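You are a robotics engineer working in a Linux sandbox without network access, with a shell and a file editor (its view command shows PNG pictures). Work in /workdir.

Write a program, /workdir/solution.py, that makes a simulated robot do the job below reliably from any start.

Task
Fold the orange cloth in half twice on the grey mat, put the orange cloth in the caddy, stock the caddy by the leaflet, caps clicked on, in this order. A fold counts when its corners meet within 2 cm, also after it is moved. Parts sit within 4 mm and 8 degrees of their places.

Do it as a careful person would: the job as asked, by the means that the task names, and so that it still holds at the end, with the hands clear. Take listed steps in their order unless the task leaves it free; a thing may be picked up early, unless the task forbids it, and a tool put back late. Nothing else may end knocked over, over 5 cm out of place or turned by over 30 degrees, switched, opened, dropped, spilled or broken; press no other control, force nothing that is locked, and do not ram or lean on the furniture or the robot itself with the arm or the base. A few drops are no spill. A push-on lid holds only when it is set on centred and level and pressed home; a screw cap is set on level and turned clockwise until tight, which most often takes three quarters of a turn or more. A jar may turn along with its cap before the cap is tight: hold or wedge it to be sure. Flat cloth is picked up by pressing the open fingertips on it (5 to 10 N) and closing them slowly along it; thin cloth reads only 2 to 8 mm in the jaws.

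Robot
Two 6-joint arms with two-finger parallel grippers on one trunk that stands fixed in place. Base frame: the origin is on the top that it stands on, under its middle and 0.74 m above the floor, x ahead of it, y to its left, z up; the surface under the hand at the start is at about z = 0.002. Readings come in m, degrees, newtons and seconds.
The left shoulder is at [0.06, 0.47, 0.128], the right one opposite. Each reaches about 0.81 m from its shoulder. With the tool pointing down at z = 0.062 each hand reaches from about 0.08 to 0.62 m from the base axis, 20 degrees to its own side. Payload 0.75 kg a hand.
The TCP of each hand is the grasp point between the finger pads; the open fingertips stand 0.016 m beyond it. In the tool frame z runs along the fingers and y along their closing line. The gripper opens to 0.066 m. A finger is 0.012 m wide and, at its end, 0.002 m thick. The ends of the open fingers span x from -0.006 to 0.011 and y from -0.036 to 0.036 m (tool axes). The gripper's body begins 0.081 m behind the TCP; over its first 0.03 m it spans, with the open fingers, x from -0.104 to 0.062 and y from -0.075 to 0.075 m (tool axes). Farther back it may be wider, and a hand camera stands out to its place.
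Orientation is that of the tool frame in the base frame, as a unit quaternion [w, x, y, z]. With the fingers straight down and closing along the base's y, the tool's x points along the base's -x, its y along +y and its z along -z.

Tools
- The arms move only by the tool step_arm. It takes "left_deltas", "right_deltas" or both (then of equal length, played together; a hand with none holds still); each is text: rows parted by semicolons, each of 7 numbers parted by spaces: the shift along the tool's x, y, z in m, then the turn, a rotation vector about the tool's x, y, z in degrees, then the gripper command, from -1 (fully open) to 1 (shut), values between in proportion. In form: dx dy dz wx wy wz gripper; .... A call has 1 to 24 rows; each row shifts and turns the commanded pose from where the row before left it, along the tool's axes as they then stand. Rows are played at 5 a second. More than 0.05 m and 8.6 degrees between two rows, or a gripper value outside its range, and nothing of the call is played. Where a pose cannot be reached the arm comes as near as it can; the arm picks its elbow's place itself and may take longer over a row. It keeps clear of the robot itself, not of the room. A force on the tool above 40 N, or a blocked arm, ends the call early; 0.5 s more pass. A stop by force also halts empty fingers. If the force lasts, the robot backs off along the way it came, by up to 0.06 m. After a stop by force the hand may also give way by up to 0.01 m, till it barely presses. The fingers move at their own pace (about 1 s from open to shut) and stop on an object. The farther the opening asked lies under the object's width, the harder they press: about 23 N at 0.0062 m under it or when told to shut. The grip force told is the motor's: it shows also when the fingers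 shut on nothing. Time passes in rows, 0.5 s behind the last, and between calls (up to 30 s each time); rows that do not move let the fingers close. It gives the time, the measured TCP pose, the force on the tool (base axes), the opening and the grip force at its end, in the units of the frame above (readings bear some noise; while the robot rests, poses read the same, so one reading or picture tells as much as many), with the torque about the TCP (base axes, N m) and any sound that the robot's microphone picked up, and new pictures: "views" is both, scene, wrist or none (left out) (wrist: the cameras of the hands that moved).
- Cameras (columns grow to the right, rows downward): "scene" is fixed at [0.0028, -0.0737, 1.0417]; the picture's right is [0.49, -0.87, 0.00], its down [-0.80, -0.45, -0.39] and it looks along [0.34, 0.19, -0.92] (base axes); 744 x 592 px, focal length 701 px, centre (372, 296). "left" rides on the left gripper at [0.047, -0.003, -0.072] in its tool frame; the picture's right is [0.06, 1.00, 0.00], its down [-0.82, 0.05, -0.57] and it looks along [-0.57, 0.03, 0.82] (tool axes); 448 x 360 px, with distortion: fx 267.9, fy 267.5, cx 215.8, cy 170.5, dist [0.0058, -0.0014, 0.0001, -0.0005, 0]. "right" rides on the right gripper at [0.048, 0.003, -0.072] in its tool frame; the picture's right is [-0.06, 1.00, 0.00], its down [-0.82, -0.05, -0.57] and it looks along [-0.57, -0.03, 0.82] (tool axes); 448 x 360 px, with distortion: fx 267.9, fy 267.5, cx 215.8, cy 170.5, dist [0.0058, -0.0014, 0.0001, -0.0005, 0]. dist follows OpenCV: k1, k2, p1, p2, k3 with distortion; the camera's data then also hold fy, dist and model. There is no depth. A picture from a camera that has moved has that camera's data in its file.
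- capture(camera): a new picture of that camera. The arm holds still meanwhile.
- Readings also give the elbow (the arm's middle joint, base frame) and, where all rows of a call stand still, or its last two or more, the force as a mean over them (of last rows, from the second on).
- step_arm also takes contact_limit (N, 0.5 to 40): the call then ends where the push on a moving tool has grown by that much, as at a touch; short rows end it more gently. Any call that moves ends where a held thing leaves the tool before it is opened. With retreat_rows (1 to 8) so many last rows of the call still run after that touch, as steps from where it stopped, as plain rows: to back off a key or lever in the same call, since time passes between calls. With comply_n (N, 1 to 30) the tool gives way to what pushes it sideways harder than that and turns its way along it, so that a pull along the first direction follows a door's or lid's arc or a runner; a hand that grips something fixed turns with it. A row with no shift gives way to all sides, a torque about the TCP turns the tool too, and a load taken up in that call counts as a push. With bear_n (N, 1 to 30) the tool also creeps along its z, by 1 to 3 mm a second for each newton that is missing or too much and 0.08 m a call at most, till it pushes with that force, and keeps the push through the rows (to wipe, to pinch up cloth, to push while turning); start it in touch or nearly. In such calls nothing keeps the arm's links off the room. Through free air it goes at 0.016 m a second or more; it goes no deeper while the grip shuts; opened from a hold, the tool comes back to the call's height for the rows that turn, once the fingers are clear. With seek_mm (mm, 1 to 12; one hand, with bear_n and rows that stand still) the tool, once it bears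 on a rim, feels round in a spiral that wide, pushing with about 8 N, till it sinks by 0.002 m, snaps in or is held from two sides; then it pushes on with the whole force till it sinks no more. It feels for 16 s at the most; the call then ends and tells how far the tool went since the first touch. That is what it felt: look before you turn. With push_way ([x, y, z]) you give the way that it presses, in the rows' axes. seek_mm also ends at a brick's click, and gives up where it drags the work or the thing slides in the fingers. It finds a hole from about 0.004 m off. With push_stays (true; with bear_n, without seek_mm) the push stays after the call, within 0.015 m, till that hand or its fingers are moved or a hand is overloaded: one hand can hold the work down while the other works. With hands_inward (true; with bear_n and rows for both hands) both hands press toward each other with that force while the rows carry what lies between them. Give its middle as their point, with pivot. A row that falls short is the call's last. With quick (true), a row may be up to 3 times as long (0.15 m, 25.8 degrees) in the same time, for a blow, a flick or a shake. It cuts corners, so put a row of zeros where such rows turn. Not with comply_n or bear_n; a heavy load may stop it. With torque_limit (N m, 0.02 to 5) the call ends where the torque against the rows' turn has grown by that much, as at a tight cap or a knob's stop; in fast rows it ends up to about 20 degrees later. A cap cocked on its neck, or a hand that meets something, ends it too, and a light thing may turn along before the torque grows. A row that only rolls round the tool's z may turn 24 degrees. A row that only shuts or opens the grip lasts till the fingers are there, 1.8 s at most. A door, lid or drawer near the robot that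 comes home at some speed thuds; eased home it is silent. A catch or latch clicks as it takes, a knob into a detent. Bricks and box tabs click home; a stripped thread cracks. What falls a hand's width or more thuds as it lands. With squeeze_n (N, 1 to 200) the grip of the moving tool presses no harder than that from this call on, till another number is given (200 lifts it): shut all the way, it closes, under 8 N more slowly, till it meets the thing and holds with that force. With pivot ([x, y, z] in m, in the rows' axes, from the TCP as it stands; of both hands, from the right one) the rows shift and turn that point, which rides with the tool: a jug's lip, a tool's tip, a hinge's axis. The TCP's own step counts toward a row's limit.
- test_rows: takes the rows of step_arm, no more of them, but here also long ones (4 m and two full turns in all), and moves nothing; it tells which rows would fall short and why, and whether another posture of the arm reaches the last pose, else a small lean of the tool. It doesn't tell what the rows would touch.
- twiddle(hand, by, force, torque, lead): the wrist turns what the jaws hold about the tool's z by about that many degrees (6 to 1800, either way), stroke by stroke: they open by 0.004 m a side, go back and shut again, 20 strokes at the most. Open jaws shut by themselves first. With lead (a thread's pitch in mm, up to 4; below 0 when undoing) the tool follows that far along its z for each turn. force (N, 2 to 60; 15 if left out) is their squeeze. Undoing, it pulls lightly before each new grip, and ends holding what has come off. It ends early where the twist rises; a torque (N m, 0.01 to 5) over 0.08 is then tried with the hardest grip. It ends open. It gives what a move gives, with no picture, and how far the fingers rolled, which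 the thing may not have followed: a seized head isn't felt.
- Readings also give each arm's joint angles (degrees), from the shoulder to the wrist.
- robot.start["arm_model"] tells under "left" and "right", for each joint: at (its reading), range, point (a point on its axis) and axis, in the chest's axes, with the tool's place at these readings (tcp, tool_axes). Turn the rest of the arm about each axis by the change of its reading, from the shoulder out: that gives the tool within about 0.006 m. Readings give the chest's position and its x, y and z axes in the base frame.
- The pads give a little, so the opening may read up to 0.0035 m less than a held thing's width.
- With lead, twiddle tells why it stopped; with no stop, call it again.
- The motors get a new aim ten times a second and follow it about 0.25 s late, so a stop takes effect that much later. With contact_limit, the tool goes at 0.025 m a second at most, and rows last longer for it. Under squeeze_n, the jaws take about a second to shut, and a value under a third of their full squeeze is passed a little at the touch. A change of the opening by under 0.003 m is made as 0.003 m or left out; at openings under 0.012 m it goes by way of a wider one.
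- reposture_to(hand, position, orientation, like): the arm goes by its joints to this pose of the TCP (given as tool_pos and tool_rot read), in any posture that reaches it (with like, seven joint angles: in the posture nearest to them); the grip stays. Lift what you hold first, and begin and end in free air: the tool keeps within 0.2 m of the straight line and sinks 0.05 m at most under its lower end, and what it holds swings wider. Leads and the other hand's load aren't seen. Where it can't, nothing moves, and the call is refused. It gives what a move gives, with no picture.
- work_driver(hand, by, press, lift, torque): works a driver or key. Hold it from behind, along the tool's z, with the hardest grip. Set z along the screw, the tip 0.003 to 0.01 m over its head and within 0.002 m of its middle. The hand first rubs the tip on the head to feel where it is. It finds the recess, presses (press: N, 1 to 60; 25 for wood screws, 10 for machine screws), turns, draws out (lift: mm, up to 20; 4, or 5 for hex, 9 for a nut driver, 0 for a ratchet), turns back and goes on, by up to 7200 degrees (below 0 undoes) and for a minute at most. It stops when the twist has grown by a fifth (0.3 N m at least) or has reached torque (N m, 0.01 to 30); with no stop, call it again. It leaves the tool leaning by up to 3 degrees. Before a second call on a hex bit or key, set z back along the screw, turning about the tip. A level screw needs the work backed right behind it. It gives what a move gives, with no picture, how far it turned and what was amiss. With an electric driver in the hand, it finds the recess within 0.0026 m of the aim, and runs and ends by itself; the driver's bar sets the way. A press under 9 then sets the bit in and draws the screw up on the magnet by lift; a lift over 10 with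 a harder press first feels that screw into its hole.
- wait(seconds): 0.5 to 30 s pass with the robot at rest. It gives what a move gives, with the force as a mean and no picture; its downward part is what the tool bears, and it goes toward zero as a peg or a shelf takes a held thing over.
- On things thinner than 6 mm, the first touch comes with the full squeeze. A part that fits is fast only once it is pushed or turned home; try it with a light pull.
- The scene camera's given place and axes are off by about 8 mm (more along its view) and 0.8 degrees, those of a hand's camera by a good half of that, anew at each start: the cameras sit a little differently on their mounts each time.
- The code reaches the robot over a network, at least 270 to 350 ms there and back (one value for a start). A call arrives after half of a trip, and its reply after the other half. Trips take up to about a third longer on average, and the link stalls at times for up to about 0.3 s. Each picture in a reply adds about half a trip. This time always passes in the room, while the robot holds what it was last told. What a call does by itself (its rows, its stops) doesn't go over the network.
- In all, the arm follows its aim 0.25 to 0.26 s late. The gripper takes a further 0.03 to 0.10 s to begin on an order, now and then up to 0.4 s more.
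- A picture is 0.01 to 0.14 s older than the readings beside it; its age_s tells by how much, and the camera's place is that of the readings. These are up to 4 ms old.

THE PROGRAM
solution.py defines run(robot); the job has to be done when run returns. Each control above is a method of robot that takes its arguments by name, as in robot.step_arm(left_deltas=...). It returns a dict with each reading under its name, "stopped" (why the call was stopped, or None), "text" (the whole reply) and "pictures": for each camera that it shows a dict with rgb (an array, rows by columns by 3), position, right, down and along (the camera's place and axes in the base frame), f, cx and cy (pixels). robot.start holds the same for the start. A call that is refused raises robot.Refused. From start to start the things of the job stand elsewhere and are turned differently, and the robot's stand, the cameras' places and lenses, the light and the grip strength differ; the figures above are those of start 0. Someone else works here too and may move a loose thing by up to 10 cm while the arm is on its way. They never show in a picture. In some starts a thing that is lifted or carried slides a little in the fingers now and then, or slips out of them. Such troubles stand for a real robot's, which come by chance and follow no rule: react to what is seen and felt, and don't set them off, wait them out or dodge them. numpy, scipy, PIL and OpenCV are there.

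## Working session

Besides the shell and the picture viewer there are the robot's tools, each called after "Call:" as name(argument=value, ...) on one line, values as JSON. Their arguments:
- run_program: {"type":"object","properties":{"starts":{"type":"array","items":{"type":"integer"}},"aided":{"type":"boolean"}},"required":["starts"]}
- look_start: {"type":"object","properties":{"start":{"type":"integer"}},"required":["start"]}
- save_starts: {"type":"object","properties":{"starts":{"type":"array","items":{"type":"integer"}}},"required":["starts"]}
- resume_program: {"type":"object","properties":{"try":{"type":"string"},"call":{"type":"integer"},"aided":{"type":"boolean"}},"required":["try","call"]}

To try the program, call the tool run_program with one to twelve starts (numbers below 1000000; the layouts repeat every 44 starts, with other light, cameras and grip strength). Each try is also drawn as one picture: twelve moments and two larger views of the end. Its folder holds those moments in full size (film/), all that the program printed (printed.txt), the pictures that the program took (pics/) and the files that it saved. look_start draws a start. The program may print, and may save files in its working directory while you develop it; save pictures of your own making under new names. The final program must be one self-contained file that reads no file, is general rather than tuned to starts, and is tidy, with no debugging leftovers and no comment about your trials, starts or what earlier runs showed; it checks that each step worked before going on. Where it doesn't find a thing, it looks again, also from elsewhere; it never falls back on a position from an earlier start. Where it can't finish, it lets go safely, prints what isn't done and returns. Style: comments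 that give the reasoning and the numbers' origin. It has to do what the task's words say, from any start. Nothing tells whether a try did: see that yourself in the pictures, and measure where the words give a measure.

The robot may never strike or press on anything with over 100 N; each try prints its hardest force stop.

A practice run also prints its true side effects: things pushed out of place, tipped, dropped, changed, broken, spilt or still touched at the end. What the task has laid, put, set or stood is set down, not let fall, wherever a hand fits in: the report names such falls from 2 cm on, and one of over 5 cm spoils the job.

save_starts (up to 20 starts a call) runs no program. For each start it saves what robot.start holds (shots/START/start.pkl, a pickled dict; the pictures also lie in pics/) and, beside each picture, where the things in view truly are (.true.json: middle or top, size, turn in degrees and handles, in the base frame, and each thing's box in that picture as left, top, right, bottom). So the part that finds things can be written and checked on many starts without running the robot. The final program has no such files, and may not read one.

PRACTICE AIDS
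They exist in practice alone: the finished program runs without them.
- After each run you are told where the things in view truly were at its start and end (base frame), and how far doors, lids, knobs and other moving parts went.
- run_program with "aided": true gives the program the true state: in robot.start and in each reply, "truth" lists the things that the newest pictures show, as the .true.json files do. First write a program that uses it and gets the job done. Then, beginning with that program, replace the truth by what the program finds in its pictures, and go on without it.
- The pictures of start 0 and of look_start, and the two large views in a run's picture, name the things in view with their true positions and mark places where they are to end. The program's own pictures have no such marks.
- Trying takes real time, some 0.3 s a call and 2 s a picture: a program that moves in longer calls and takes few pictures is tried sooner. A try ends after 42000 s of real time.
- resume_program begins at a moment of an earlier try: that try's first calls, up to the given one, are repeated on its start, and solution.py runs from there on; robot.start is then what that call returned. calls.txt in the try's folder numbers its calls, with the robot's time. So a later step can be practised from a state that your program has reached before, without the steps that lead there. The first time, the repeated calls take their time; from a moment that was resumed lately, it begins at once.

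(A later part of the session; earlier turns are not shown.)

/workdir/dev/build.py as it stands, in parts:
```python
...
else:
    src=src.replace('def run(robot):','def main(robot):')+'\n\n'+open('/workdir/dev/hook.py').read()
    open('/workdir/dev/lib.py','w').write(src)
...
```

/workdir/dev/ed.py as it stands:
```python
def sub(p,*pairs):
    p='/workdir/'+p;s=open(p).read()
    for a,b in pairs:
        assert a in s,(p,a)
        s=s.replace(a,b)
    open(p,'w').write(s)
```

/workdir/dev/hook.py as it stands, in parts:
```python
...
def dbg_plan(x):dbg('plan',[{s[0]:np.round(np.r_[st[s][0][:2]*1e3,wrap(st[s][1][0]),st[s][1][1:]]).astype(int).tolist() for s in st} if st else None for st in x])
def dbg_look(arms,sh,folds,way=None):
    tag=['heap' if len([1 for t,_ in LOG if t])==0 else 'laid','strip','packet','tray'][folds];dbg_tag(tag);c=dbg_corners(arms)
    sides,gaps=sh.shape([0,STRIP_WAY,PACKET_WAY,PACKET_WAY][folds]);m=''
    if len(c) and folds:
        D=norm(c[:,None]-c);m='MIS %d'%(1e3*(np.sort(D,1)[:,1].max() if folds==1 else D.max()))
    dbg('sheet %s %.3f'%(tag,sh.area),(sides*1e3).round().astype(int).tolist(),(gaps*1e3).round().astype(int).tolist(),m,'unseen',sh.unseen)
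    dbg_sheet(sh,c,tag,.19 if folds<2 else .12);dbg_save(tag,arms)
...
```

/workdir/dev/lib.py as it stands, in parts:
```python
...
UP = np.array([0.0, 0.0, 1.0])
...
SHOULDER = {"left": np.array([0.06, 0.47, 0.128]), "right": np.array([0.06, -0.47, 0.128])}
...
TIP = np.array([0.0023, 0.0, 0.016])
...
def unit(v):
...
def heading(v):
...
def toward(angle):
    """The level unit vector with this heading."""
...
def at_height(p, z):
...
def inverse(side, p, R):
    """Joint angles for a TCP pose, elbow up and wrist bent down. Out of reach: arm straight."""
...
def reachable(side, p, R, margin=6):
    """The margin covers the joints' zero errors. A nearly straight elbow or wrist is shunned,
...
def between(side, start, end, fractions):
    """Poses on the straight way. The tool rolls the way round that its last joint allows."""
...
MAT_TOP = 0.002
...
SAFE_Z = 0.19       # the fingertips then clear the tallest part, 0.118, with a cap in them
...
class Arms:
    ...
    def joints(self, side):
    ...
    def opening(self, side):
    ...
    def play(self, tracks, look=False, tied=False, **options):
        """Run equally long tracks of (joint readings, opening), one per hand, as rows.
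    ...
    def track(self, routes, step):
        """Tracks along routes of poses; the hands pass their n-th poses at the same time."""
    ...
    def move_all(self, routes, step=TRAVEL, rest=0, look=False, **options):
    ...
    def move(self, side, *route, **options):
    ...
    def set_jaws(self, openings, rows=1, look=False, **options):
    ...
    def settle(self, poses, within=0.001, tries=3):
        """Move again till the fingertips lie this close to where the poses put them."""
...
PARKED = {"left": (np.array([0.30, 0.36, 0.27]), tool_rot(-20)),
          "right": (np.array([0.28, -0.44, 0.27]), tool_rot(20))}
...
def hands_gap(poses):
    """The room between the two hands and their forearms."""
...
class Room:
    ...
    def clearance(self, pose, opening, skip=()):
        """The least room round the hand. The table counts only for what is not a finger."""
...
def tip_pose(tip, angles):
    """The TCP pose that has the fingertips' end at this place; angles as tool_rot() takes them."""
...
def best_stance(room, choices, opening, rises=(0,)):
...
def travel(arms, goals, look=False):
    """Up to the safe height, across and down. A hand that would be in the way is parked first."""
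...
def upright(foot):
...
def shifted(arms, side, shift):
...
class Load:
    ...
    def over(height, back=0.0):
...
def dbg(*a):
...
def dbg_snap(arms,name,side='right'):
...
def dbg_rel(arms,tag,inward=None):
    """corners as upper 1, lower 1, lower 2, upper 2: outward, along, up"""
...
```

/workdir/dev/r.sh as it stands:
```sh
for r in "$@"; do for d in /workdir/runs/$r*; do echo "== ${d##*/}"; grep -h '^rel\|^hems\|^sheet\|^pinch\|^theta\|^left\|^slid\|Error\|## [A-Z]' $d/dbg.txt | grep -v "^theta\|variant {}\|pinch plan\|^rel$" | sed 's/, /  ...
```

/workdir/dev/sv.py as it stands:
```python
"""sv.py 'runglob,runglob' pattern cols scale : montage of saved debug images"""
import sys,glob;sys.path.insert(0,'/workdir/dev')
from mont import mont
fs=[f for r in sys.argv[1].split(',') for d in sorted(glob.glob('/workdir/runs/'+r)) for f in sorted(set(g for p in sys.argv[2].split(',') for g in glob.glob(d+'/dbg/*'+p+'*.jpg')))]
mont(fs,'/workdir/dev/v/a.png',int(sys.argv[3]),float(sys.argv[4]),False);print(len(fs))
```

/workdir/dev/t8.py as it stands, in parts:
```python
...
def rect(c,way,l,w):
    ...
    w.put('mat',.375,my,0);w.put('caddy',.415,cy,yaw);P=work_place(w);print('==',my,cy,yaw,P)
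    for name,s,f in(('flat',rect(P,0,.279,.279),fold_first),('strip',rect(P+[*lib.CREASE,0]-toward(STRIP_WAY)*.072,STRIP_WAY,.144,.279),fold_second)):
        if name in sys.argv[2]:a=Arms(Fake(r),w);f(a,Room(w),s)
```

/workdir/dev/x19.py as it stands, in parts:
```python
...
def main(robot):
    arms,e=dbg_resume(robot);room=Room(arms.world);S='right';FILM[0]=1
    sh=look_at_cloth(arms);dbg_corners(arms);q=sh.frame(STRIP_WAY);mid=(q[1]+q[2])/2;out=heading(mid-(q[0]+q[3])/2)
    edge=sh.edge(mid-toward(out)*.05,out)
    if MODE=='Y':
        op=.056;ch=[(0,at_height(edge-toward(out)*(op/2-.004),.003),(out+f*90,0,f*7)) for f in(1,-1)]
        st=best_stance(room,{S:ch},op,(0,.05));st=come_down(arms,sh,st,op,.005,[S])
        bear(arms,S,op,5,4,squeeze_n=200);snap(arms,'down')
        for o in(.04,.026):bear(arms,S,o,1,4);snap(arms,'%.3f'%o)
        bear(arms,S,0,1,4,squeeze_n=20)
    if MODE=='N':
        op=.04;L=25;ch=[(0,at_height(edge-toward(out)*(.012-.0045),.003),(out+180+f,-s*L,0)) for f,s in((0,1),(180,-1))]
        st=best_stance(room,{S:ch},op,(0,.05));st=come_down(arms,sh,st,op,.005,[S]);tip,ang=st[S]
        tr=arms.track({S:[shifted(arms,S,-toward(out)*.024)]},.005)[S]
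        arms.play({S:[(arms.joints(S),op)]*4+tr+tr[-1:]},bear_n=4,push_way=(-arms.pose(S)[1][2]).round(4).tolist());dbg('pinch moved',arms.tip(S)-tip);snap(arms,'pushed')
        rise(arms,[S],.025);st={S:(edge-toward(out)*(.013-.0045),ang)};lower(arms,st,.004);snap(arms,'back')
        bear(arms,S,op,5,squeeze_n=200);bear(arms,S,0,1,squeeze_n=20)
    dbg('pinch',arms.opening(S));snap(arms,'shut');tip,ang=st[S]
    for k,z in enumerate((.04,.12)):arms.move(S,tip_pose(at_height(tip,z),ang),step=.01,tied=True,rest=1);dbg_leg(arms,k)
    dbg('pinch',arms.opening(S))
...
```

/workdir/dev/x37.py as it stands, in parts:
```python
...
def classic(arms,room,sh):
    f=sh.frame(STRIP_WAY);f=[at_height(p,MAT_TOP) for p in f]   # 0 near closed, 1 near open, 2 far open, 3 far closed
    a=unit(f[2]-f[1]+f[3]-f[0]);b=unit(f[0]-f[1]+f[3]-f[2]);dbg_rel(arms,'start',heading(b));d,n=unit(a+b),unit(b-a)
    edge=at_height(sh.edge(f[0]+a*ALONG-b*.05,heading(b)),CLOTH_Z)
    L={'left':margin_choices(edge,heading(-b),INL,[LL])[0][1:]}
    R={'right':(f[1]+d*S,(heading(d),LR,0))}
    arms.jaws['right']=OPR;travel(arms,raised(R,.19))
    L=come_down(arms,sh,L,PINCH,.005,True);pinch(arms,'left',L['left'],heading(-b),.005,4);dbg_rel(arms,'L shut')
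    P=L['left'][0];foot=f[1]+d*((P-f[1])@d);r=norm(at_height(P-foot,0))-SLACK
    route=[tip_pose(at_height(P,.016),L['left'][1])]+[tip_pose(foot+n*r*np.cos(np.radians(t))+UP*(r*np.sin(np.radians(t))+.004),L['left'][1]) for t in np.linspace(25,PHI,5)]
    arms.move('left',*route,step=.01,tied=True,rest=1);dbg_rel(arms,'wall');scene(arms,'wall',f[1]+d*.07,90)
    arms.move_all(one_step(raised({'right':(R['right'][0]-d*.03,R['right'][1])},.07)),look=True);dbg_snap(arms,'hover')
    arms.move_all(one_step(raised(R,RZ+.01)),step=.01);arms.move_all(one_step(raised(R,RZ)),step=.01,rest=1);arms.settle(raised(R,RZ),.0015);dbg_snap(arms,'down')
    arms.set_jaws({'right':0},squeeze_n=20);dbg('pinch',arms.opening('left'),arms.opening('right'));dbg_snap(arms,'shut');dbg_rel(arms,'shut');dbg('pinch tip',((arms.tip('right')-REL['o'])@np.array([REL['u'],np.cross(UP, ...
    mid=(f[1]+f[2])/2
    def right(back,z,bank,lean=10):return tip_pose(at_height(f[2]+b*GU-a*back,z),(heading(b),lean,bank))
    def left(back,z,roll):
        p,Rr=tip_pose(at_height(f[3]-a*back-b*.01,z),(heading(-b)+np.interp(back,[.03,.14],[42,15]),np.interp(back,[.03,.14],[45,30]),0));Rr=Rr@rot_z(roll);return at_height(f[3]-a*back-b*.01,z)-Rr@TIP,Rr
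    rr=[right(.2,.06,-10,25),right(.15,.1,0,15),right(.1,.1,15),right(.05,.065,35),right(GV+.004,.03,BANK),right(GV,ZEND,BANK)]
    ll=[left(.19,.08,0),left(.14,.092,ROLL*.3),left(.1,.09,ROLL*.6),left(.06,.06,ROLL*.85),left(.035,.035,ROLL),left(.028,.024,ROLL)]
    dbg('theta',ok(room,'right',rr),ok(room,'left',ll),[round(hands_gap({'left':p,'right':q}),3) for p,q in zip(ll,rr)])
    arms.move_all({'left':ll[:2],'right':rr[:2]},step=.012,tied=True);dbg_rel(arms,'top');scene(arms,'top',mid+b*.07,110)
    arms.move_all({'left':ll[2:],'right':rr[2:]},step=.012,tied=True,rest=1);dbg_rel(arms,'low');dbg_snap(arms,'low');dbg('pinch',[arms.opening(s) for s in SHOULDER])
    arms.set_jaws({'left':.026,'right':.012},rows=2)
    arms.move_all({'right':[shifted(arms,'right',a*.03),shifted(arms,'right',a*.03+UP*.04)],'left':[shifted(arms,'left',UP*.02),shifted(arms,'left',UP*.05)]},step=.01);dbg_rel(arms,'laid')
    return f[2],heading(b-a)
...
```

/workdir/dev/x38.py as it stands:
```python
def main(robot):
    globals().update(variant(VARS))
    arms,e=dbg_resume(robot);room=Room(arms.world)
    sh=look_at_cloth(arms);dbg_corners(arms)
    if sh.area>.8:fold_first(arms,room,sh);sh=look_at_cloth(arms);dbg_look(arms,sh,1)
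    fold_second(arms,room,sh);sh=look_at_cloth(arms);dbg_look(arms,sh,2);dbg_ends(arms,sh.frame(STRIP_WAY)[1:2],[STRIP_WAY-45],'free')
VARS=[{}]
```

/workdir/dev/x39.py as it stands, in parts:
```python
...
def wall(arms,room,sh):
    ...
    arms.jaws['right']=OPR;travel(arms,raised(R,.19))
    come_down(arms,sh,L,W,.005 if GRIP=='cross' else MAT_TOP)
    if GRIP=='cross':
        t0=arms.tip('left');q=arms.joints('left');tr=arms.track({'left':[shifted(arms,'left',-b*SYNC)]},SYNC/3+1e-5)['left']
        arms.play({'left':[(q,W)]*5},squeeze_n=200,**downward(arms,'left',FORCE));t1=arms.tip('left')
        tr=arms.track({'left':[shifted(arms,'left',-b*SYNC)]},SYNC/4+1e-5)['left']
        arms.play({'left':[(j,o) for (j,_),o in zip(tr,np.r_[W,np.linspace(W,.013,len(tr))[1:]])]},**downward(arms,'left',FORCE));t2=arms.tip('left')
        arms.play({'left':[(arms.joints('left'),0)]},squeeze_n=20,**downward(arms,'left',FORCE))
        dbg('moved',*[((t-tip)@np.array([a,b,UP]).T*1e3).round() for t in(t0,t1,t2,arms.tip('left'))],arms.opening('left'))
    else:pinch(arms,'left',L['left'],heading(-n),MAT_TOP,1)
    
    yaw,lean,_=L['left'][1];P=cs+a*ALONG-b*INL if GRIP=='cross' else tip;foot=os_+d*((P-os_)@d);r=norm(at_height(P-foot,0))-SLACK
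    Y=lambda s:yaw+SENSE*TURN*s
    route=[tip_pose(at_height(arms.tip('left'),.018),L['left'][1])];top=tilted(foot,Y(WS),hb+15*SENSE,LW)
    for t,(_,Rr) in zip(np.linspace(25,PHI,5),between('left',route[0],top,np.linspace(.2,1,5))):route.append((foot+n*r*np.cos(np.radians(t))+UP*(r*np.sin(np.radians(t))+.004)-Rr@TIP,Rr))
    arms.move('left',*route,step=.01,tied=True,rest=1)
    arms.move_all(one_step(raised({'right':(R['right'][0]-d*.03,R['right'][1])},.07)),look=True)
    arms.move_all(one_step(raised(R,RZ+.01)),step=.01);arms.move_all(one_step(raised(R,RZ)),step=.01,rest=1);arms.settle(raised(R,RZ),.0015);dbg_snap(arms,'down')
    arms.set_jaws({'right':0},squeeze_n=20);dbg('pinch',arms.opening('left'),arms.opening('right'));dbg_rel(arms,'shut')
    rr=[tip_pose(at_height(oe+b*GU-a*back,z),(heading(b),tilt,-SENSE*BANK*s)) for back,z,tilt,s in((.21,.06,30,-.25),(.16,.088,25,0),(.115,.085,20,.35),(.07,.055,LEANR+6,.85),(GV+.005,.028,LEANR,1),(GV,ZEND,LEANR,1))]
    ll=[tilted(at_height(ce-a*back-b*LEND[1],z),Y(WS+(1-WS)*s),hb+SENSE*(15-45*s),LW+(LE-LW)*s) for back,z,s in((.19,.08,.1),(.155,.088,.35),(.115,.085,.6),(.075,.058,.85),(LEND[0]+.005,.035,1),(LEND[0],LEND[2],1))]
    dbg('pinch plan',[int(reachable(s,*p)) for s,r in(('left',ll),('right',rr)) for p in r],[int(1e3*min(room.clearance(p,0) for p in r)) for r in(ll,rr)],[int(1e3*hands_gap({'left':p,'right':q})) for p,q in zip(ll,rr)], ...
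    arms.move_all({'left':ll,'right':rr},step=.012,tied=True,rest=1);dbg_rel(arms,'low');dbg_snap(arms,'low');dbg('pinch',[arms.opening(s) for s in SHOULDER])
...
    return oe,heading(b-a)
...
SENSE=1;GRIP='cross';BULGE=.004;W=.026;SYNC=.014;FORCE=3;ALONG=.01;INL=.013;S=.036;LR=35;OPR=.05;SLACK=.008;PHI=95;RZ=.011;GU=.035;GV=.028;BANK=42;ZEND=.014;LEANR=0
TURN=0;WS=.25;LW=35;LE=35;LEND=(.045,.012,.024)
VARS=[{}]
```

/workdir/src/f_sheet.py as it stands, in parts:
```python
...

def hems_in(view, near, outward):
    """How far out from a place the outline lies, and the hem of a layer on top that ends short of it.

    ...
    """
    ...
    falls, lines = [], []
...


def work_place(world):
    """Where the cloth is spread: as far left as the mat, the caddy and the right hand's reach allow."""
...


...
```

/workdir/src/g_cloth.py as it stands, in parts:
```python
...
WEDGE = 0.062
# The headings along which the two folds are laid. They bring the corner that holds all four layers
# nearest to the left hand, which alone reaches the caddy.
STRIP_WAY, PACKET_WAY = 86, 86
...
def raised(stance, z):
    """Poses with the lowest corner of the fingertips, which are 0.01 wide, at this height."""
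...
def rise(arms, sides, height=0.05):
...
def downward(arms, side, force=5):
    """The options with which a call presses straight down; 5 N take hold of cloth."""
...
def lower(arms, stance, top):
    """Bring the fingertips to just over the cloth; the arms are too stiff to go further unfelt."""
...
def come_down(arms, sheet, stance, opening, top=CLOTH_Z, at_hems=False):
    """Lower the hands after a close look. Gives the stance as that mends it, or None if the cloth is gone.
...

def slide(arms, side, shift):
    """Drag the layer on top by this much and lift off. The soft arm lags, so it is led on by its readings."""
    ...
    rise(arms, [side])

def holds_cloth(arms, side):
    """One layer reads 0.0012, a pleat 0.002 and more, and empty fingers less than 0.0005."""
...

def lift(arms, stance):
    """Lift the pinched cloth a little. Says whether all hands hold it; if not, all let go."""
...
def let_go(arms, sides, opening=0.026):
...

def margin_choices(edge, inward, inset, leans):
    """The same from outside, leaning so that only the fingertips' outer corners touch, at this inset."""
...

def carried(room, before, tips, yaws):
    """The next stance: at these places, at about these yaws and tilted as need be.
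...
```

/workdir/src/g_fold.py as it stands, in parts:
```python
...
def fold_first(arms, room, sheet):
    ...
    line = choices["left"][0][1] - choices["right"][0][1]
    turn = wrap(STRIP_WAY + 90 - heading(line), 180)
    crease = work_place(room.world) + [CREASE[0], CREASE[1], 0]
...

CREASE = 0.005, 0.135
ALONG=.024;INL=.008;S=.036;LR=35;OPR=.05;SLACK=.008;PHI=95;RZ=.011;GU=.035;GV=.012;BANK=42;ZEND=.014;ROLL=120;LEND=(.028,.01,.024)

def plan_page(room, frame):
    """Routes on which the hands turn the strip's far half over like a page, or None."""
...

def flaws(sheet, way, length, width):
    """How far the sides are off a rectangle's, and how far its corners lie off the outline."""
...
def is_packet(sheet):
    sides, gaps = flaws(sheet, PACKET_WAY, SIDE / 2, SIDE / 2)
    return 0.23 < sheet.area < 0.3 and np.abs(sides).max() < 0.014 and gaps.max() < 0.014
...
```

Call:
resume_program(try="092_start6", call=125, aided=true)

```text
start 6: the program ran to its end; ended at 500 s after 36 calls; force stops 0; side effects: none; picture: runs/099_start6/film.png
truly, at the start (base frame, m): orange cloth middle [0.42, -0.181, 0.022], its own corners [[0.317, -0.161, 0.005], [0.371, -0.217, 0.003], [0.516, -0.263, 0.003], [0.473, -0.078, 0.012]], 29% lying open; grey mat top [0.375, -0.145, 0.002], turned -90.0 degrees; caddy top [0.446, 0.2, 0.004], turned -90.0 degrees; white spray bottle middle [0.336, 0.458, 0.048], turned -20.0 degrees; red air blower middle [0.099, 0.003, 0.059], turned 16.0 degrees; yellow swab tube middle [0.244, 0.17, 0.039], turned -6.0 degrees; green putty pot middle [0.26, 0.397, 0.022], turned -80.0 degrees; blue bottle cap middle [0.395, 0.348, 0.015], turned -147.0 degrees; black tube cap middle [0.32, 0.375, 0.009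], turned 156.0 degrees; green pot lid middle [0.157, 0.254, 0.008], turned 107.0 degrees; teal cleaning caddy middle [0.415, 0.2, 0.017], turned -90.0 degrees; leaflet middle [0.644, 0.285, 0.133], turned -90.0 degrees
truly, at the end (base frame, m): orange cloth middle [0.255, -0.035, 0.008], its own corners [[0.207, -0.1, 0.007], [0.212, -0.102, 0.008], [0.17, -0.094, 0.009], [0.202, -0.089, 0.027]], 28% lying open; grey mat top [0.375, -0.145, 0.002], turned -90.0 degrees; caddy top [0.446, 0.2, 0.004], turned -90.0 degrees; white spray bottle middle [0.336, 0.458, 0.048], turned -20.0 degrees; red air blower middle [0.099, 0.003, 0.059], turned 16.0 degrees; yellow swab tube middle [0.244, 0.17, 0.039], turned -6.0 degrees; green putty pot middle [0.26, 0.397, 0.022], turned -80.0 degrees; blue bottle cap middle [0.395, 0.348, 0.015], turned -147.0 degrees; black tube cap middle [0.32, 0.375, 0.009], turned 156.0 degrees; green pot lid middle [0.157, 0.254, 0.008], turned 107.0 degrees; teal cleaning caddy middle [0.415, 0.2, 0.017], turned -90.0 degrees; leaflet middle [0.644, 0.285, 0.133], turned -90.0 degrees; blue data lead middle [0.427, -0.453, 0.002]; red data plug middle [0.209, -0.545, 0.004], turned 90.0 degrees
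```

```bash
cd /workdir; bash dev/r.sh 097 098 099; python dev/sv.py '097*,098*,099*' S_,T_ 5 .42
```

```text
== 097_start3
start [[2 132 3] [-3 139 3] [3 -139 3] [3 -142 8]]
pinch moved [-0. -2. 11.] [-1. -3. 5.] [ -4. -13. 5.] [ -5. -12. 5.] 0.0022 | pinch 0.002 0.0025 | shut [[-3 131 11] [-3 135 14] [2 -138 3] [4 -138 8]]
low [[-10 -110 26] [-11 -111 27] [2 -138 3] [3 -138 8]]
pinch [0.002 0.0025] | open [[-16 -112 28] [-14 -109 27] [2 -138 3] [3 -138 8]]
laid [[4 -158 11] [0 -149 11] [3 -138 3] [3 -139 5]]
sheet packet 0.275 [136 141 146 158] [3 3 4 4] MIS 21 
== 098_start1
start [[1 134 13] [-3 139 8] [3 -139 3] [2 -141 8]]
pinch moved [-1. 0. 11.] [-3. -3. 4.] [ -4. -12. 5.] [ -5. -12. 4.] 0.002 | pinch 0.002 0.0025 | shut [[2 130 17] [0 136 14] [4 -136 3] [5 -135 8]]
low [[-11 -118 19] [-7 -113 21] [4 -136 3] [4 -135 8]]
pinch [0.002 0.0023] | open [[-13 -119 20] [-9 -115 23] [4 -136 3] [4 -135 9]]
laid [[-16 -143 51] [-10 -132 49] [4 -136 3] [4 -136 8]]
sheet packet 0.286 [148 144 142 162] [2 13 5 2] MIS 20 
== 099_start6
start [[7 144 11] [-3 135 3] [3 -135 9] [4 -131 9]]
pinch moved [ 1. -1. 9.] [-1. -3. 6.] [ -4. -13. 6.] [ -5. -12. 6.] 0.002 | pinch 0.002 0.0023 | shut [[10 143 13] [-12 137 6] [2 -132 10] [4 -125 7]]
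low [[-1 -106 20] [-17 -90 23] [2 -133 9] [4 -128 7]]
pinch [0.002 0.0023] | open [[-4 -94 24] [-15 -85 23] [1 -133 9] [2 -127 8]]
laid [[-17 -126 51] [-22 -116 40] [2 -133 8] [3 -129 8]]
sheet packet 0.287 [144 152 141 161] [2 10 5 2] MIS 42 
15
```

View /workdir/dev/v/a.png

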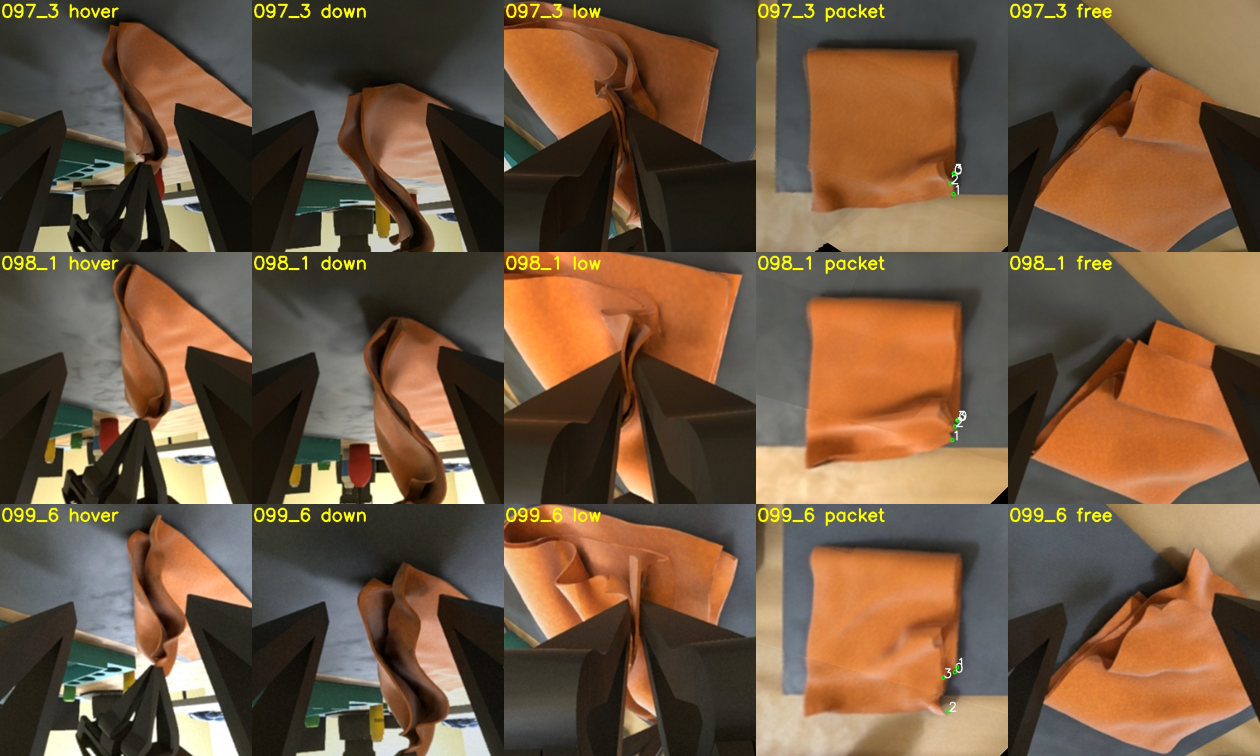

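```bash
cd /workdir; python - <<'E'
import sys;sys.path.insert(0,'dev')
from ed import sub
sub('dev/x39.py',("((.19,.09,.1),(.14,.1,.35),(.1,.095,.6),(.055,.06,.85),(LEND[0]+.007,.035,1),(LEND[0],LEND[2],1))","((.19,.08,.1),(.155,.088,.35),(.115,.085,.6),(.075,.058,.85),(LEND[0]+.005,.035,1),(LEND[0],LEND[2],1))"),
("LEND=(.016,.014,.022)","LEND=(.045,.012,.024)"),("GV=.035","GV=.028"),("LEANR=10","LEANR=0"),("(.07,.055,LEANR+3,.85)","(.07,.055,LEANR+6,.85)"),
("""    arms.set_jaws({'left':.026,'right':.012},rows=2);dbg_rel(arms,'open')
    arms.move_all({'right':[shifted(arms,'right',a*.03),shifted(arms,'right',a*.03+UP*.04)],'left':[shifted(arms,'left',UP*.02),shifted(arms,'left',UP*.05)]},step=.01);dbg_rel(arms,'laid')""",
"""    arms.set_jaws({'left':.026,'right':.012},rows=1);up=unit(UP*.7-a*.7)
    tr=arms.track({'right':[shifted(arms,'right',up*.013)]},.0045)['right'];arms.play({'right':[(j,o) for (j,_),o in zip(tr+tr[-1:],np.linspace(.012,.04,len(tr)+1))]});dbg_rel(arms,'open')
    arms.move_all({'right':[shifted(arms,'right',a*.03),shifted(arms,'right',a*.04+UP*.04)],'left':[shifted(arms,'left',UP*.02),shifted(arms,'left',UP*.05)]},step=.01,rest=2);dbg_rel(arms,'laid')"""),
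("dbg('pinch moved'","dbg('moved'"),(";dbg_snap(arms,'hover')",""))
E
rm -f dev/count; python dev/build.py dev dev/x39.py
```

```text
(no output)
```

Call:
resume_program(try="090_start3", call=83, aided=true)

```text
start 3: the program ran to its end; ended at 352 s after 35 calls; force stops 0; side effects: none; picture: runs/100_start3/film.png
truly, at the start (base frame, m): orange cloth middle [0.403, -0.126, 0.019], its own corners [[0.294, -0.099, 0.003], [0.356, -0.157, 0.003], [0.468, -0.224, 0.005], [0.468, -0.012, 0.004]], 37% lying open; grey mat top [0.375, -0.145, 0.002], turned -90.0 degrees; caddy top [0.446, 0.2, 0.004], turned -90.0 degrees; white spray bottle middle [0.4, 0.433, 0.048], turned 146.0 degrees; red air blower middle [0.142, 0.165, 0.059], turned -32.0 degrees; yellow swab tube middle [0.227, 0.153, 0.039], turned -153.0 degrees; green putty pot middle [0.025, 0.302, 0.022], turned -145.0 degrees; blue bottle cap middle [0.314, 0.337, 0.015], turned 52.0 degrees; black tube cap middle [0.206, 0.402, 0.009], turned -45.0 degrees; green pot lid middle [0.246, 0.295, 0.008], turned -62.0 degrees; teal cleaning caddy middle [0.415, 0.2, 0.017], turned -90.0 degrees; leaflet middle [0.644, 0.285, 0.133], turned -90.0 degrees
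truly, at the end (base frame, m): orange cloth middle [0.27, -0.039, 0.007], its own corners [[0.204, -0.107, 0.007], [0.208, -0.095, 0.017], [0.204, -0.093, 0.017], [0.205, -0.105, 0.003]], 26% lying open; grey mat top [0.375, -0.145, 0.002], turned -90.0 degrees; caddy top [0.446, 0.2, 0.004], turned -90.0 degrees; white spray bottle middle [0.4, 0.433, 0.048], turned 146.0 degrees; red air blower middle [0.142, 0.165, 0.059], turned -32.0 degrees; yellow swab tube middle [0.227, 0.153, 0.039], turned -153.0 degrees; green putty pot middle [0.025, 0.302, 0.022], turned -145.0 degrees; blue bottle cap middle [0.314, 0.337, 0.015], turned 52.0 degrees; black tube cap middle [0.206, 0.402, 0.009], turned -45.0 degrees; green pot lid middle [0.246, 0.295, 0.008], turned -62.0 degrees; teal cleaning caddy middle [0.415, 0.2, 0.017], turned -90.0 degrees; leaflet middle [0.644, 0.285, 0.133], turned -90.0 degrees; blue data lead middle [0.427, -0.453, 0.002]
```

Call:
resume_program(try="091_start1", call=103, aided=true)

```text
start 1: the program ran to its end; ended at 421 s after 36 calls; force stops 0; side effects: none; picture: runs/101_start1/film.png
truly, at the start (base frame, m): orange cloth middle [0.406, -0.093, 0.021], its own corners [[0.305, -0.051, 0.013], [0.358, -0.102, 0.003], [0.484, -0.205, 0.005], [0.478, 0.008, 0.005]], 36% lying open; caddy top [0.422, 0.25, 0.005], turned 178.0 degrees; white spray bottle middle [0.216, 0.284, 0.048], turned -82.0 degrees; red air blower middle [0.239, 0.215, 0.059], turned -22.0 degrees; yellow swab tube middle [0.275, 0.441, 0.039], turned 132.0 degrees; green putty pot middle [0.213, 0.407, 0.022], turned -35.0 degrees; blue bottle cap middle [0.427, 0.448, 0.015], turned 16.0 degrees; black tube cap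 middle [0.36, 0.459, 0.009], turned 120.0 degrees; green pot lid middle [0.258, 0.507, 0.008], turned -57.0 degrees; blue data plug middle [0.403, -0.445, 0.004], turned 90.0 degrees; yellow data plug middle [0.354, -0.445, 0.004], turned 90.0 degrees; blue data plug middle [0.451, -0.445, 0.004], turned 90.0 degrees; yellow data plug middle [0.306, -0.445, 0.004], turned 90.0 degrees; blue data lead middle [0.427, -0.353, 0.002]; yellow data lead middle [0.33, -0.353, 0.002]; disk test rig middle [0.325, -0.66, 0.056], turned -90.0 degrees
truly, at the end (base frame, m): orange cloth middle [0.268, -0.04, 0.007], its own corners [[0.21, -0.108, 0.006], [0.197, -0.096, 0.003], [0.201, -0.101, 0.014], [0.209, -0.107, 0.003]], 27% lying open; grey mat top [0.375, -0.045, 0.002], turned -90.0 degrees; caddy top [0.422, 0.25, 0.005], turned 178.0 degrees; white spray bottle middle [0.216, 0.284, 0.048], turned -82.0 degrees; red air blower middle [0.239, 0.215, 0.059], turned -22.0 degrees; yellow swab tube middle [0.275, 0.441, 0.039], turned 132.0 degrees; green putty pot middle [0.213, 0.407, 0.022], turned -35.0 degrees; blue bottle cap middle [0.427, 0.448, 0.015], turned 16.0 degrees; black tube cap middle [0.36, 0.459, 0.009], turned 120.0 degrees; green pot lid middle [0.258, 0.507, 0.008], turned -57.0 degrees; red data lead middle [0.233, -0.353, 0.002]; yellow data lead middle [0.33, -0.353, 0.002]; teal cleaning caddy middle [0.423, 0.281, 0.018], turned 178.0 degrees; blue data lead middle [0.427, -0.353, 0.002]; yellow data plug middle [0.306, -0.445, 0.004], turned 90.0 degrees; yellow data plug middle [0.354, -0.445, 0.004], turned 90.0 degrees
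```

Call:
resume_program(try="092_start6", call=125, aided=true)

```text
start 6: the program ran to its end; ended at 500 s after 35 calls; force stops 0; side effects: none; picture: runs/102_start6/film.png
truly, at the start (base frame, m): orange cloth middle [0.42, -0.181, 0.022], its own corners [[0.317, -0.161, 0.005], [0.371, -0.217, 0.003], [0.516, -0.263, 0.003], [0.473, -0.078, 0.012]], 29% lying open; grey mat top [0.375, -0.145, 0.002], turned -90.0 degrees; caddy top [0.446, 0.2, 0.004], turned -90.0 degrees; white spray bottle middle [0.336, 0.458, 0.048], turned -20.0 degrees; red air blower middle [0.099, 0.003, 0.059], turned 16.0 degrees; yellow swab tube middle [0.244, 0.17, 0.039], turned -6.0 degrees; green putty pot middle [0.26, 0.397, 0.022], turned -80.0 degrees; blue bottle cap middle [0.395, 0.348, 0.015], turned -147.0 degrees; black tube cap middle [0.32, 0.375, 0.009], turned 156.0 degrees; green pot lid middle [0.157, 0.254, 0.008], turned 107.0 degrees; teal cleaning caddy middle [0.415, 0.2, 0.017], turned -90.0 degrees; leaflet middle [0.644, 0.285, 0.133], turned -90.0 degrees
truly, at the end (base frame, m): orange cloth middle [0.274, -0.036, 0.008], its own corners [[0.207, -0.1, 0.01], [0.215, -0.104, 0.007], [0.199, -0.092, 0.011], [0.216, -0.088, 0.022]], 27% lying open; grey mat top [0.375, -0.145, 0.002], turned -90.0 degrees; caddy top [0.446, 0.2, 0.004], turned -90.0 degrees; white spray bottle middle [0.336, 0.458, 0.048], turned -20.0 degrees; red air blower middle [0.099, 0.003, 0.059], turned 16.0 degrees; yellow swab tube middle [0.244, 0.17, 0.039], turned -6.0 degrees; green putty pot middle [0.26, 0.397, 0.022], turned -80.0 degrees; blue bottle cap middle [0.395, 0.348, 0.015], turned -147.0 degrees; black tube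 cap middle [0.32, 0.375, 0.009], turned 156.0 degrees; green pot lid middle [0.157, 0.254, 0.008], turned 107.0 degrees; teal cleaning caddy middle [0.415, 0.2, 0.017], turned -90.0 degrees; leaflet middle [0.644, 0.285, 0.133], turned -90.0 degrees; blue data lead middle [0.427, -0.453, 0.002]; red data plug middle [0.209, -0.545, 0.004], turned 90.0 degrees
```

```bash
cd /workdir; bash dev/r.sh 100 101 102; grep -h "pinch plan .1" runs/10[012]*/dbg.txt; python dev/sv.py '100*,101*,102*' S_,T_ 4 .42
```

```text
== 100_start3
start [[2 132 3] [-3 139 3] [3 -139 3] [3 -142 8]]
pinch 0.0022 0.0025 | shut [[-5 131 9] [-4 136 10] [2 -138 3] [5 -138 7]]
low [[-9 -122 32] [-8 -121 34] [2 -138 3] [4 -138 8]]
pinch [0.0022 0.0025] | open [[-10 -125 31] [-12 -130 36] [2 -138 3] [4 -139 8]]
laid [[-8 -136 17] [-10 -140 17] [2 -138 3] [4 -139 7]]
sheet packet 0.270 [147 140 145 143] [3 6 5 2] MIS 18 
== 101_start1
start [[1 134 13] [-3 139 8] [3 -139 3] [2 -141 8]]
pinch 0.002 0.0025 | shut [[3 130 13] [-4 137 12] [3 -137 3] [4 -136 8]]
low [[-13 -127 21] [-9 -124 25] [3 -137 3] [3 -136 8]]
pinch [0.002 0.0025] | open [[-10 -134 27] [-4 -125 24] [3 -137 3] [3 -137 8]]
laid [[-8 -150 3] [-3 -146 14] [3 -138 3] [4 -137 6]]
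sheet packet 0.284 [152 142 146 152] [1 10 6 2] MIS 17 
== 102_start6
start [[7 144 11] [-3 135 3] [3 -135 9] [3 -131 9]]
pinch 0.002 0.0023 | shut [[12 141 13] [-9 133 3] [1 -133 10] [5 -125 6]]
low [[-6 -119 28] [-13 -103 23] [0 -133 10] [5 -126 6]]
pinch [0.002 0.0023] | open [[-7 -123 40] [-12 -107 35] [1 -133 11] [5 -125 7]]
laid [[-6 -141 11] [-11 -124 22] [1 -133 10] [5 -125 7]]
sheet packet 0.283 [155 143 144 149] [2 12 6 2] MIS 21 
pinch plan [178. -30.   0.]
pinch plan [1, 1, 1, 1, 1, 1, 1, 1, 1, 1, 1, 1] [31, 1] [42, 31, 18, 30, 26, 27] [114, 148, 155]
pinch plan [178. -35.   0.]
pinch plan [1, 1, 1, 1, 1, 1, 1, 1, 1, 1, 1, 1] [39, 3] [44, 33, 20, 31, 27, 28] [109, 148, 155]
pinch plan [178. -30.   0.]
pinch plan [1, 1, 1, 1, 1, 1, 1, 1, 1, 1, 1, 1] [31, -2] [41, 31, 18, 30, 26, 27] [115, 149, 156]
12
```

View /workdir/dev/v/a.png

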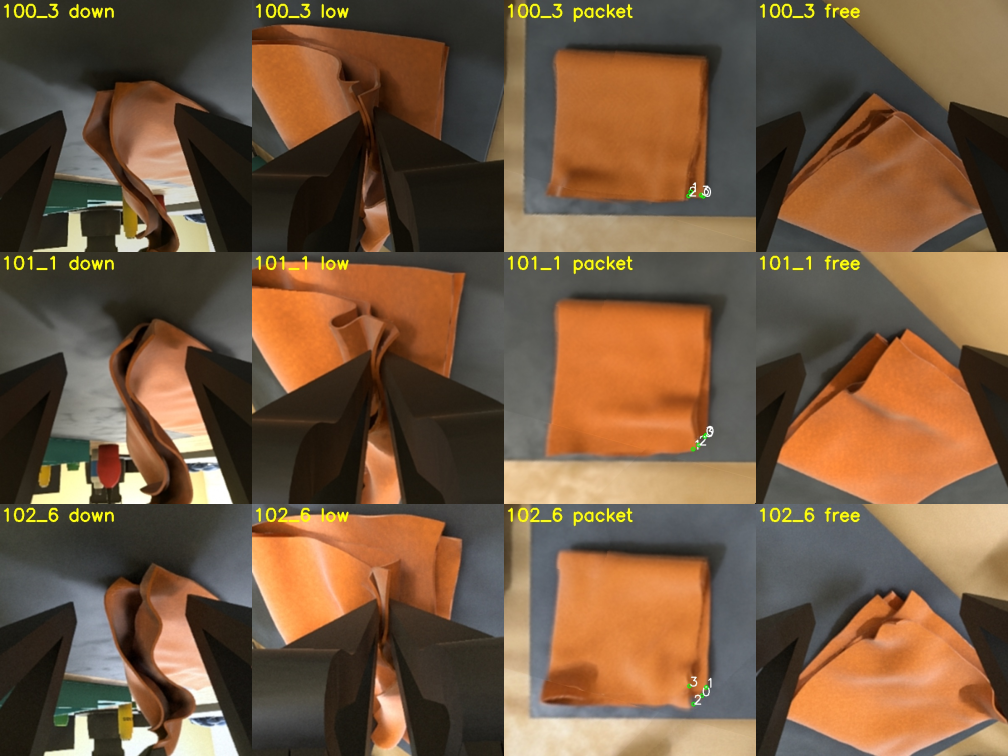

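```bash
cd /workdir; python - <<'E'
import sys;sys.path.insert(0,'dev')
from ed import sub
s=open('/workdir/src/g_fold.py').read()
i=s.index('CREASE = 0.005');j=s.index('def flaws(')
new='''CREASE = -0.003, 0.135
GU=.025;GV=.03;LV=.047;PAT=.018


def strip_axes(frame):
    """Along the strip toward the robot, and across it from the hems to the crease."""
    near_crease, near_hems, far_hems, far_crease = frame
    return unit(near_hems - far_hems + near_crease - far_crease), unit(near_crease - near_hems + far_crease - far_hems)


def plan_page(room, frame, yaw):
    """Routes on which the hands turn the strip's far half over like a page, or None.

    Both lean apart to leave each other room. The right one banks, so that what it holds is nearly
    turned over. They stop short by as much cloth as lies in and round their fingers.
    """
    along, across = strip_axes(frame)
    for (bank, lean), tilt in itertools.product(((40, 0), (36, 5), (30, 10)), ((-10, 35), (-20, 43), (0, 28))):
        routes = {"left": [tip_pose(at_height(frame[0] - across * 0.012 - along * back, z), (yaw, *tilt))
                           for back, z in ((0.19, 0.08), (0.155, 0.088), (0.115, 0.085), (0.075, 0.058), (LV + 0.005, 0.035), (LV, 0.024))],
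                  "right": [tip_pose(at_height(frame[1] + across * GU - along * back, z), (heading(across), lean + more, -bank * share))
                            for back, z, more, share in ((0.21, 0.06, 28, -0.25), (0.16, 0.088, 24, 0), (0.115, 0.085, 18, 0.35),
                                                         (0.07, 0.055, 6, 0.85), (GV + 0.005, 0.028, 0, 1), (GV, 0.014, 0, 1))]}
        dbg("theta", bank, tilt, [min(int(inverse(side, *pose)[2]) for pose in route) for side, route in routes.items()],  #DBG
            [int(1e3 * min(room.clearance(pose, 0.04) for pose in route)) for route in routes.values()], [int(1e3 * hands_gap(dict(zip(routes, poses)))) for poses in zip(*routes.values())])  #DBG
        if (all(reachable(side, *pose) and room.clearance(pose, 0.04) > 0.012 for side, route in routes.items() for pose in route)
                and all(hands_gap(dict(zip(routes, poses))) > 0.012 for poses in zip(*routes.values()))):
            return routes
    return None


def wall_route(frame, stance, turned):
    """The left hand's arc about the diagonal from the far hems' corner, to 5 degrees past upright."""
    along, across = strip_axes(frame)
    diagonal, outward = unit(along + across), unit(across - along)
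    tip = stance[0] - across * NIP / 2
    foot = frame[2] + diagonal * ((tip - frame[2]) @ diagonal)
    radius = (tip - foot) @ outward - 0.008     # the cloth bends round rather than sharply
    route = [tip_pose(at_height(tip, 0.018), stance[1])]
    for angle, (_, R) in zip(np.radians(np.linspace(25, 95, 5)), between("left", route[0], turned, np.linspace(0.2, 1, 5))):
        route.append((foot + radius * (outward * np.cos(angle) + UP * np.sin(angle)) + UP * 0.004 - R @ TIP, R))
    return route


def clamp_wall(arms, frame):
    """Lower the right hand's jaws round the wall near its foot, and shut them. Says whether they hold two layers."""
    diagonal = unit(sum(strip_axes(frame)))
    for inset in (0.036, 0.044):
        outside, stance = ({"right": (frame[2] + diagonal * way, (heading(diagonal), 35, 0))} for way in (0.006, inset))
        arms.jaws["right"] = 0.05
        arms.move("right", raised(outside, 0.07)["right"])
        arms.move("right", *(raised(stance, z)["right"] for z in (0.021, 0.011)), step=0.01, rest=1)
        arms.settle(raised(stance, 0.011), 0.0015)
        dbg_snap(arms, "down")  #DBG
        arms.set_jaws({"right": 0}, squeeze_n=20)
        dbg("pinch", arms.opening("left"), arms.opening("right")); dbg_rel(arms, "shut")  #DBG
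        if arms.opening("right") > 0.0018:
            return True
        arms.set_jaws({"right": 0.05}, rows=2)
    rise(arms, ["right"], 0.15)
    return False


def fold_second(arms, room, sheet):
    """A pinch takes only the layer on top. So the left hand lifts the far end by the crease, till it
    stands like a wall along a diagonal; there the right hand can take both layers by their faces."""
    frame = sheet.frame(FOLD_WAY) + UP * MAT_TOP
    along, across = strip_axes(frame)
    dbg_rel(arms, "start", heading(across))  #DBG
    # The crease is a loop about 0.01 high, which the views from the hems' side show 0.004 too far out.
    choices = [(2 * off + 1000 * inset, frame[3] + along * inset - across * 0.004, (heading(along) - off, lean, 0))
               for inset in (0.01, 0.02) for off in (0, 10, 20, 30) for lean in range(-40, 1, 5)]
    stance = best_stance(room, {"left": choices}, NIP, (0, 0.05))
    page = stance and plan_page(room, frame, heading(along))
    dbg_plan([stance])  #DBG
    if not page:
        return
    arms.jaws["right"] = 0.05
    travel(arms, {"right": tip_pose(at_height(frame[2], SAFE_Z), (heading(along + across), 35, 0))})
    if not come_down(arms, sheet, stance, NIP, 0.005):
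        return
    if not nip(arms, "left", -across):
        return let_go(arms, stance)
    wall = wall_route(frame, stance["left"], page["left"][0])
    arms.move("left", *wall, step=0.01, tied=True, rest=1)
    if not (holds_cloth(arms, "left") and clamp_wall(arms, frame)):
        arms.move("left", *wall[-2::-1], step=0.01, tied=True)
        return let_go(arms, stance)
    arms.move_all(page, step=0.012, tied=True, rest=1)
    dbg_snap(arms, "low"); dbg("pinch", [arms.opening(s) for s in SHOULDER])  #DBG

    # Half-open jaws would drag the flap along. They open wide, with the lower finger staying where it is.
    arms.set_jaws({"left": NIP, "right": 0.012})
    track = arms.track({"right": [shifted(arms, "right", unit(UP - along) * 0.013)]}, 0.0045)["right"]
    arms.play({"right": [(joints, opening) for (joints, _), opening in zip(track + track[-1:], np.linspace(0.012, 0.04, len(track) + 1))]})
    arms.move_all({"left": [shifted(arms, "left", UP * z) for z in (0.02, 0.05, 0.12)],
                   "right": [shifted(arms, "right", along * way + UP * z) for way, z in ((0.03, 0), (0.035, 0.03), (0.02, 0.06))]}, step=0.01)
    dbg_rel(arms, "laid")  #DBG
    stance = {"right": (frame[1] + unit(across - along) * PAT, (heading(across - along), 0, 0))}
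    arms.jaws["right"] = 0.016
    travel(arms, {"left": PARKED["left"], **raised(stance, 0.05)})
    lower(arms, stance, 0.008)
    arms.play({"right": [(arms.joints("right"), 0.016)] * 8}, **downward(arms, "right"))
    rise(arms, stance)
    dbg_rel(arms, "patted")  #DBG


'''
s=s[:i]+new+s[j:]
s=s.replace('PACKET_WAY','FOLD_WAY').replace('STRIP_WAY','FOLD_WAY')
open('/workdir/src/g_fold.py','w').write(s)
s=open('/workdir/src/g_cloth.py').read()
i=s.index('def slide(');j=s.index('def holds_cloth(');s=s[:i]+s[j:]
i=s.index('def margin_choices(');j=s.index('def carried(');s=s[:i]+s[j:]
i=s.index('# The headings along which');j=s.index('LEANS =')
s=s[:i]+'''NIP = 0.026         # wide enough to straddle a crease
FOLD_WAY = 86       # the heading that the first crease faces; both hands then reach both of its ends
'''+s[j:]
s=s.replace('''def lift(arms, stance):''','''def nip(arms, side, inward):
    """Take a crease that the lowered fingers straddle. Says whether they hold it.

    The hand goes inward as the jaws close, so the finger on the cloth stays put and drags no layer
    over another. It starts a row ahead, as the arm follows later than the jaws.
    """
    arms.play({side: [(arms.joints(side), NIP)] * 5}, squeeze_n=200, **downward(arms, side, 3))
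    track = arms.track({side: [shifted(arms, side, inward * 0.014)]}, 0.0036)[side]
    openings = np.linspace(NIP, 0.013, len(track))
    arms.play({side: [(joints, opening) for (joints, _), opening in zip(track, openings)]}, **downward(arms, side, 3))
    arms.play({side: [(arms.joints(side), 0)]}, squeeze_n=20, **downward(arms, side, 3))
    return holds_cloth(arms, side)


def lift(arms, stance):''')
open('/workdir/src/g_cloth.py','w').write(s)
s=open('/workdir/src/f_sheet.py').read()
i=s.index('def hems_in(');j=s.index('def work_place(');s=s[:i]+s[j:];open('/workdir/src/f_sheet.py','w').write(s)
sub('dev/hook.py',('[0,STRIP_WAY,PACKET_WAY,PACKET_WAY]','[0,FOLD_WAY,FOLD_WAY,FOLD_WAY]'))
sub('dev/t8.py',('STRIP_WAY','FOLD_WAY'),("fold_second)):","fold_second),('packet',rect(P+[lib.CREASE[0]-.07,lib.CREASE[1]+.005,0]-toward(FOLD_WAY)*.072,FOLD_WAY,.144,.144),stow)):"),("[:250]","[:110]"))
sub('dev/x38.py',('STRIP_WAY','FOLD_WAY'))
E
python dev/build.py lib; python dev/t8.py "[(-.145,.2,-90),(-.195,.15,-90),(-.145,.126,180),(-.195,.076,180)]" strip,packet
```

```text
== -0.145 0.2 -90 [ 0.34  -0.125  0.   ]
theta 40 (-10 35) [87 91] [43 10] [53 41 23 3 16 18]
theta 40 (-20 43) [99 91] [30 10] [74 57 34 11 7 10]
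theta 40 (0 28) [72 91] [43 10] [35 28 12 12 19 19]
theta 36 (-10 35) [87 96] [43 35] [64 53 35 10 13 15]
theta 36 (-20 43) [99 96] [30 35] [85 69 46 19 7 9]
theta 36 (0 28) [72 96] [43 35] [47 41 24 9 28 29]
theta 30 (-10 35) [87 100] [43 54] [76 66 48 19 8 9]
theta 30 (-20 43) [99 100] [30 54] [96 81 60 30 17 17]
theta 30 (0 28) [72 100] [43 54] [59 53 37 11 19 20]
plan [{'l': [465 -3 176 -35 0]}]
plan [{'l': [320 -6 41 -5 0]} {'l': [320 -6 41 -5 -30]} {'l': [363 117 45 -5 -30]} {'l': [363 117 
== -0.195 0.15 -90 [ 0.34  -0.144  0.   ]
theta 40 (-10 35) [83 94] [38 27] [53 41 23 3 16 18]
theta 40 (-20 43) [95 94] [30 27] [74 57 34 11 7 10]
theta 40 (0 28) [67 94] [34 27] [35 28 12 12 19 19]
plan [{'l': [465 -22 176 -35 0]}]
plan [{'l': [320 -25 -129 20 0]} {'l': [320 -25 -129 10 30]} {'l': [363 67 -125 10 30]} {'l': [363 
== -0.145 0.126 180 [ 0.34  -0.174  0.   ]
plan [None]
plan [{'l': [320 -55 -129 15 0]} {'l': [320 -55 -129 25 30]} {'l': [332 12 -125 25 30]} {'l': [332 
== -0.195 0.076 180 [ 0.34  -0.224  0.   ]
plan [None]
```

```bash
cd /workdir; python - <<'E'
import sys;sys.path.insert(0,'dev')
from ed import sub
sub('src/g_fold.py',("def plan_page(room, frame, yaw):","def plan_page(room, frame):"),("plan_page(room, frame, heading(along))","plan_page(room, frame)"),
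("for (bank, lean), tilt in itertools.product(((40, 0), (36, 5), (30, 10)), ((-10, 35), (-20, 43), (0, 28))):","for (bank, lean), tilt in itertools.product(((40, 0), (36, 5), (30, 10)), (34, 42, 27)):"),
("""(yaw, *tilt))
                           for back, z in ((0.19, 0.08), (0.155, 0.088), (0.115, 0.085), (0.075, 0.058), (LV + 0.005, 0.035), (LV, 0.024))],""",
"""(heading(-along), ahead, -tilt))
                           for back, z, ahead in ((0.19, 0.08, 15), (0.155, 0.088, 8), (0.115, 0.085, 0), (0.075, 0.058, -8),
                                                  (LV + 0.005, 0.035, -12), (LV, 0.024, -12))],"""),
("""(heading(along) - off, lean, 0))
               for inset in (0.01, 0.02) for off in (0, 10, 20, 30) for lean in range(-40, 1, 5)]""","""(heading(-along) - off, lean, -bank))
               for inset in (0.01, 0.02) for off in (0, 10, 20, 30) for lean in range(0, 46, 5) for bank in (0, 6, 12)]"""),("(2 * off + 1000 * inset,","(2 * off + 1000 * inset + 3 * max(0, bank - 6),"))
E
python dev/build.py lib; python dev/t8.py "[(-.145,.2,-90),(-.195,.15,-90),(-.145,.126,180),(-.195,.1,180),(-.195,.076,180)]" strip
```

```text
== -0.145 0.2 -90 [ 0.34  -0.125  0.   ]
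theta 40 34 [89 91] [24 10] [52 39 25 32 46 45]
theta 40 42 [95 91] [12 10] [70 55 42 38 57 56]
theta 40 27 [83 91] [35 10] [37 26 10 28 36 36]
theta 36 34 [89 96] [24 35] [63 51 36 29 53 54]
plan [{'l': [465 -3 -4 30 -6]}]
== -0.195 0.15 -90 [ 0.34  -0.144  0.   ]
theta 40 34 [84 94] [13 27] [52 39 25 32 46 45]
plan [{'l': [465 -22 -4 35 -6]}]
== -0.145 0.126 180 [ 0.34  -0.174  0.   ]
theta 40 34 [77 98] [20 40] [52 39 25 32 46 45]
plan [{'l': [455 -52 -4 35 0]}]
== -0.195 0.1 180 [ 0.34 -0.2   0.  ]
plan [None]
== -0.195 0.076 180 [ 0.34  -0.224  0.   ]
plan [None]
```

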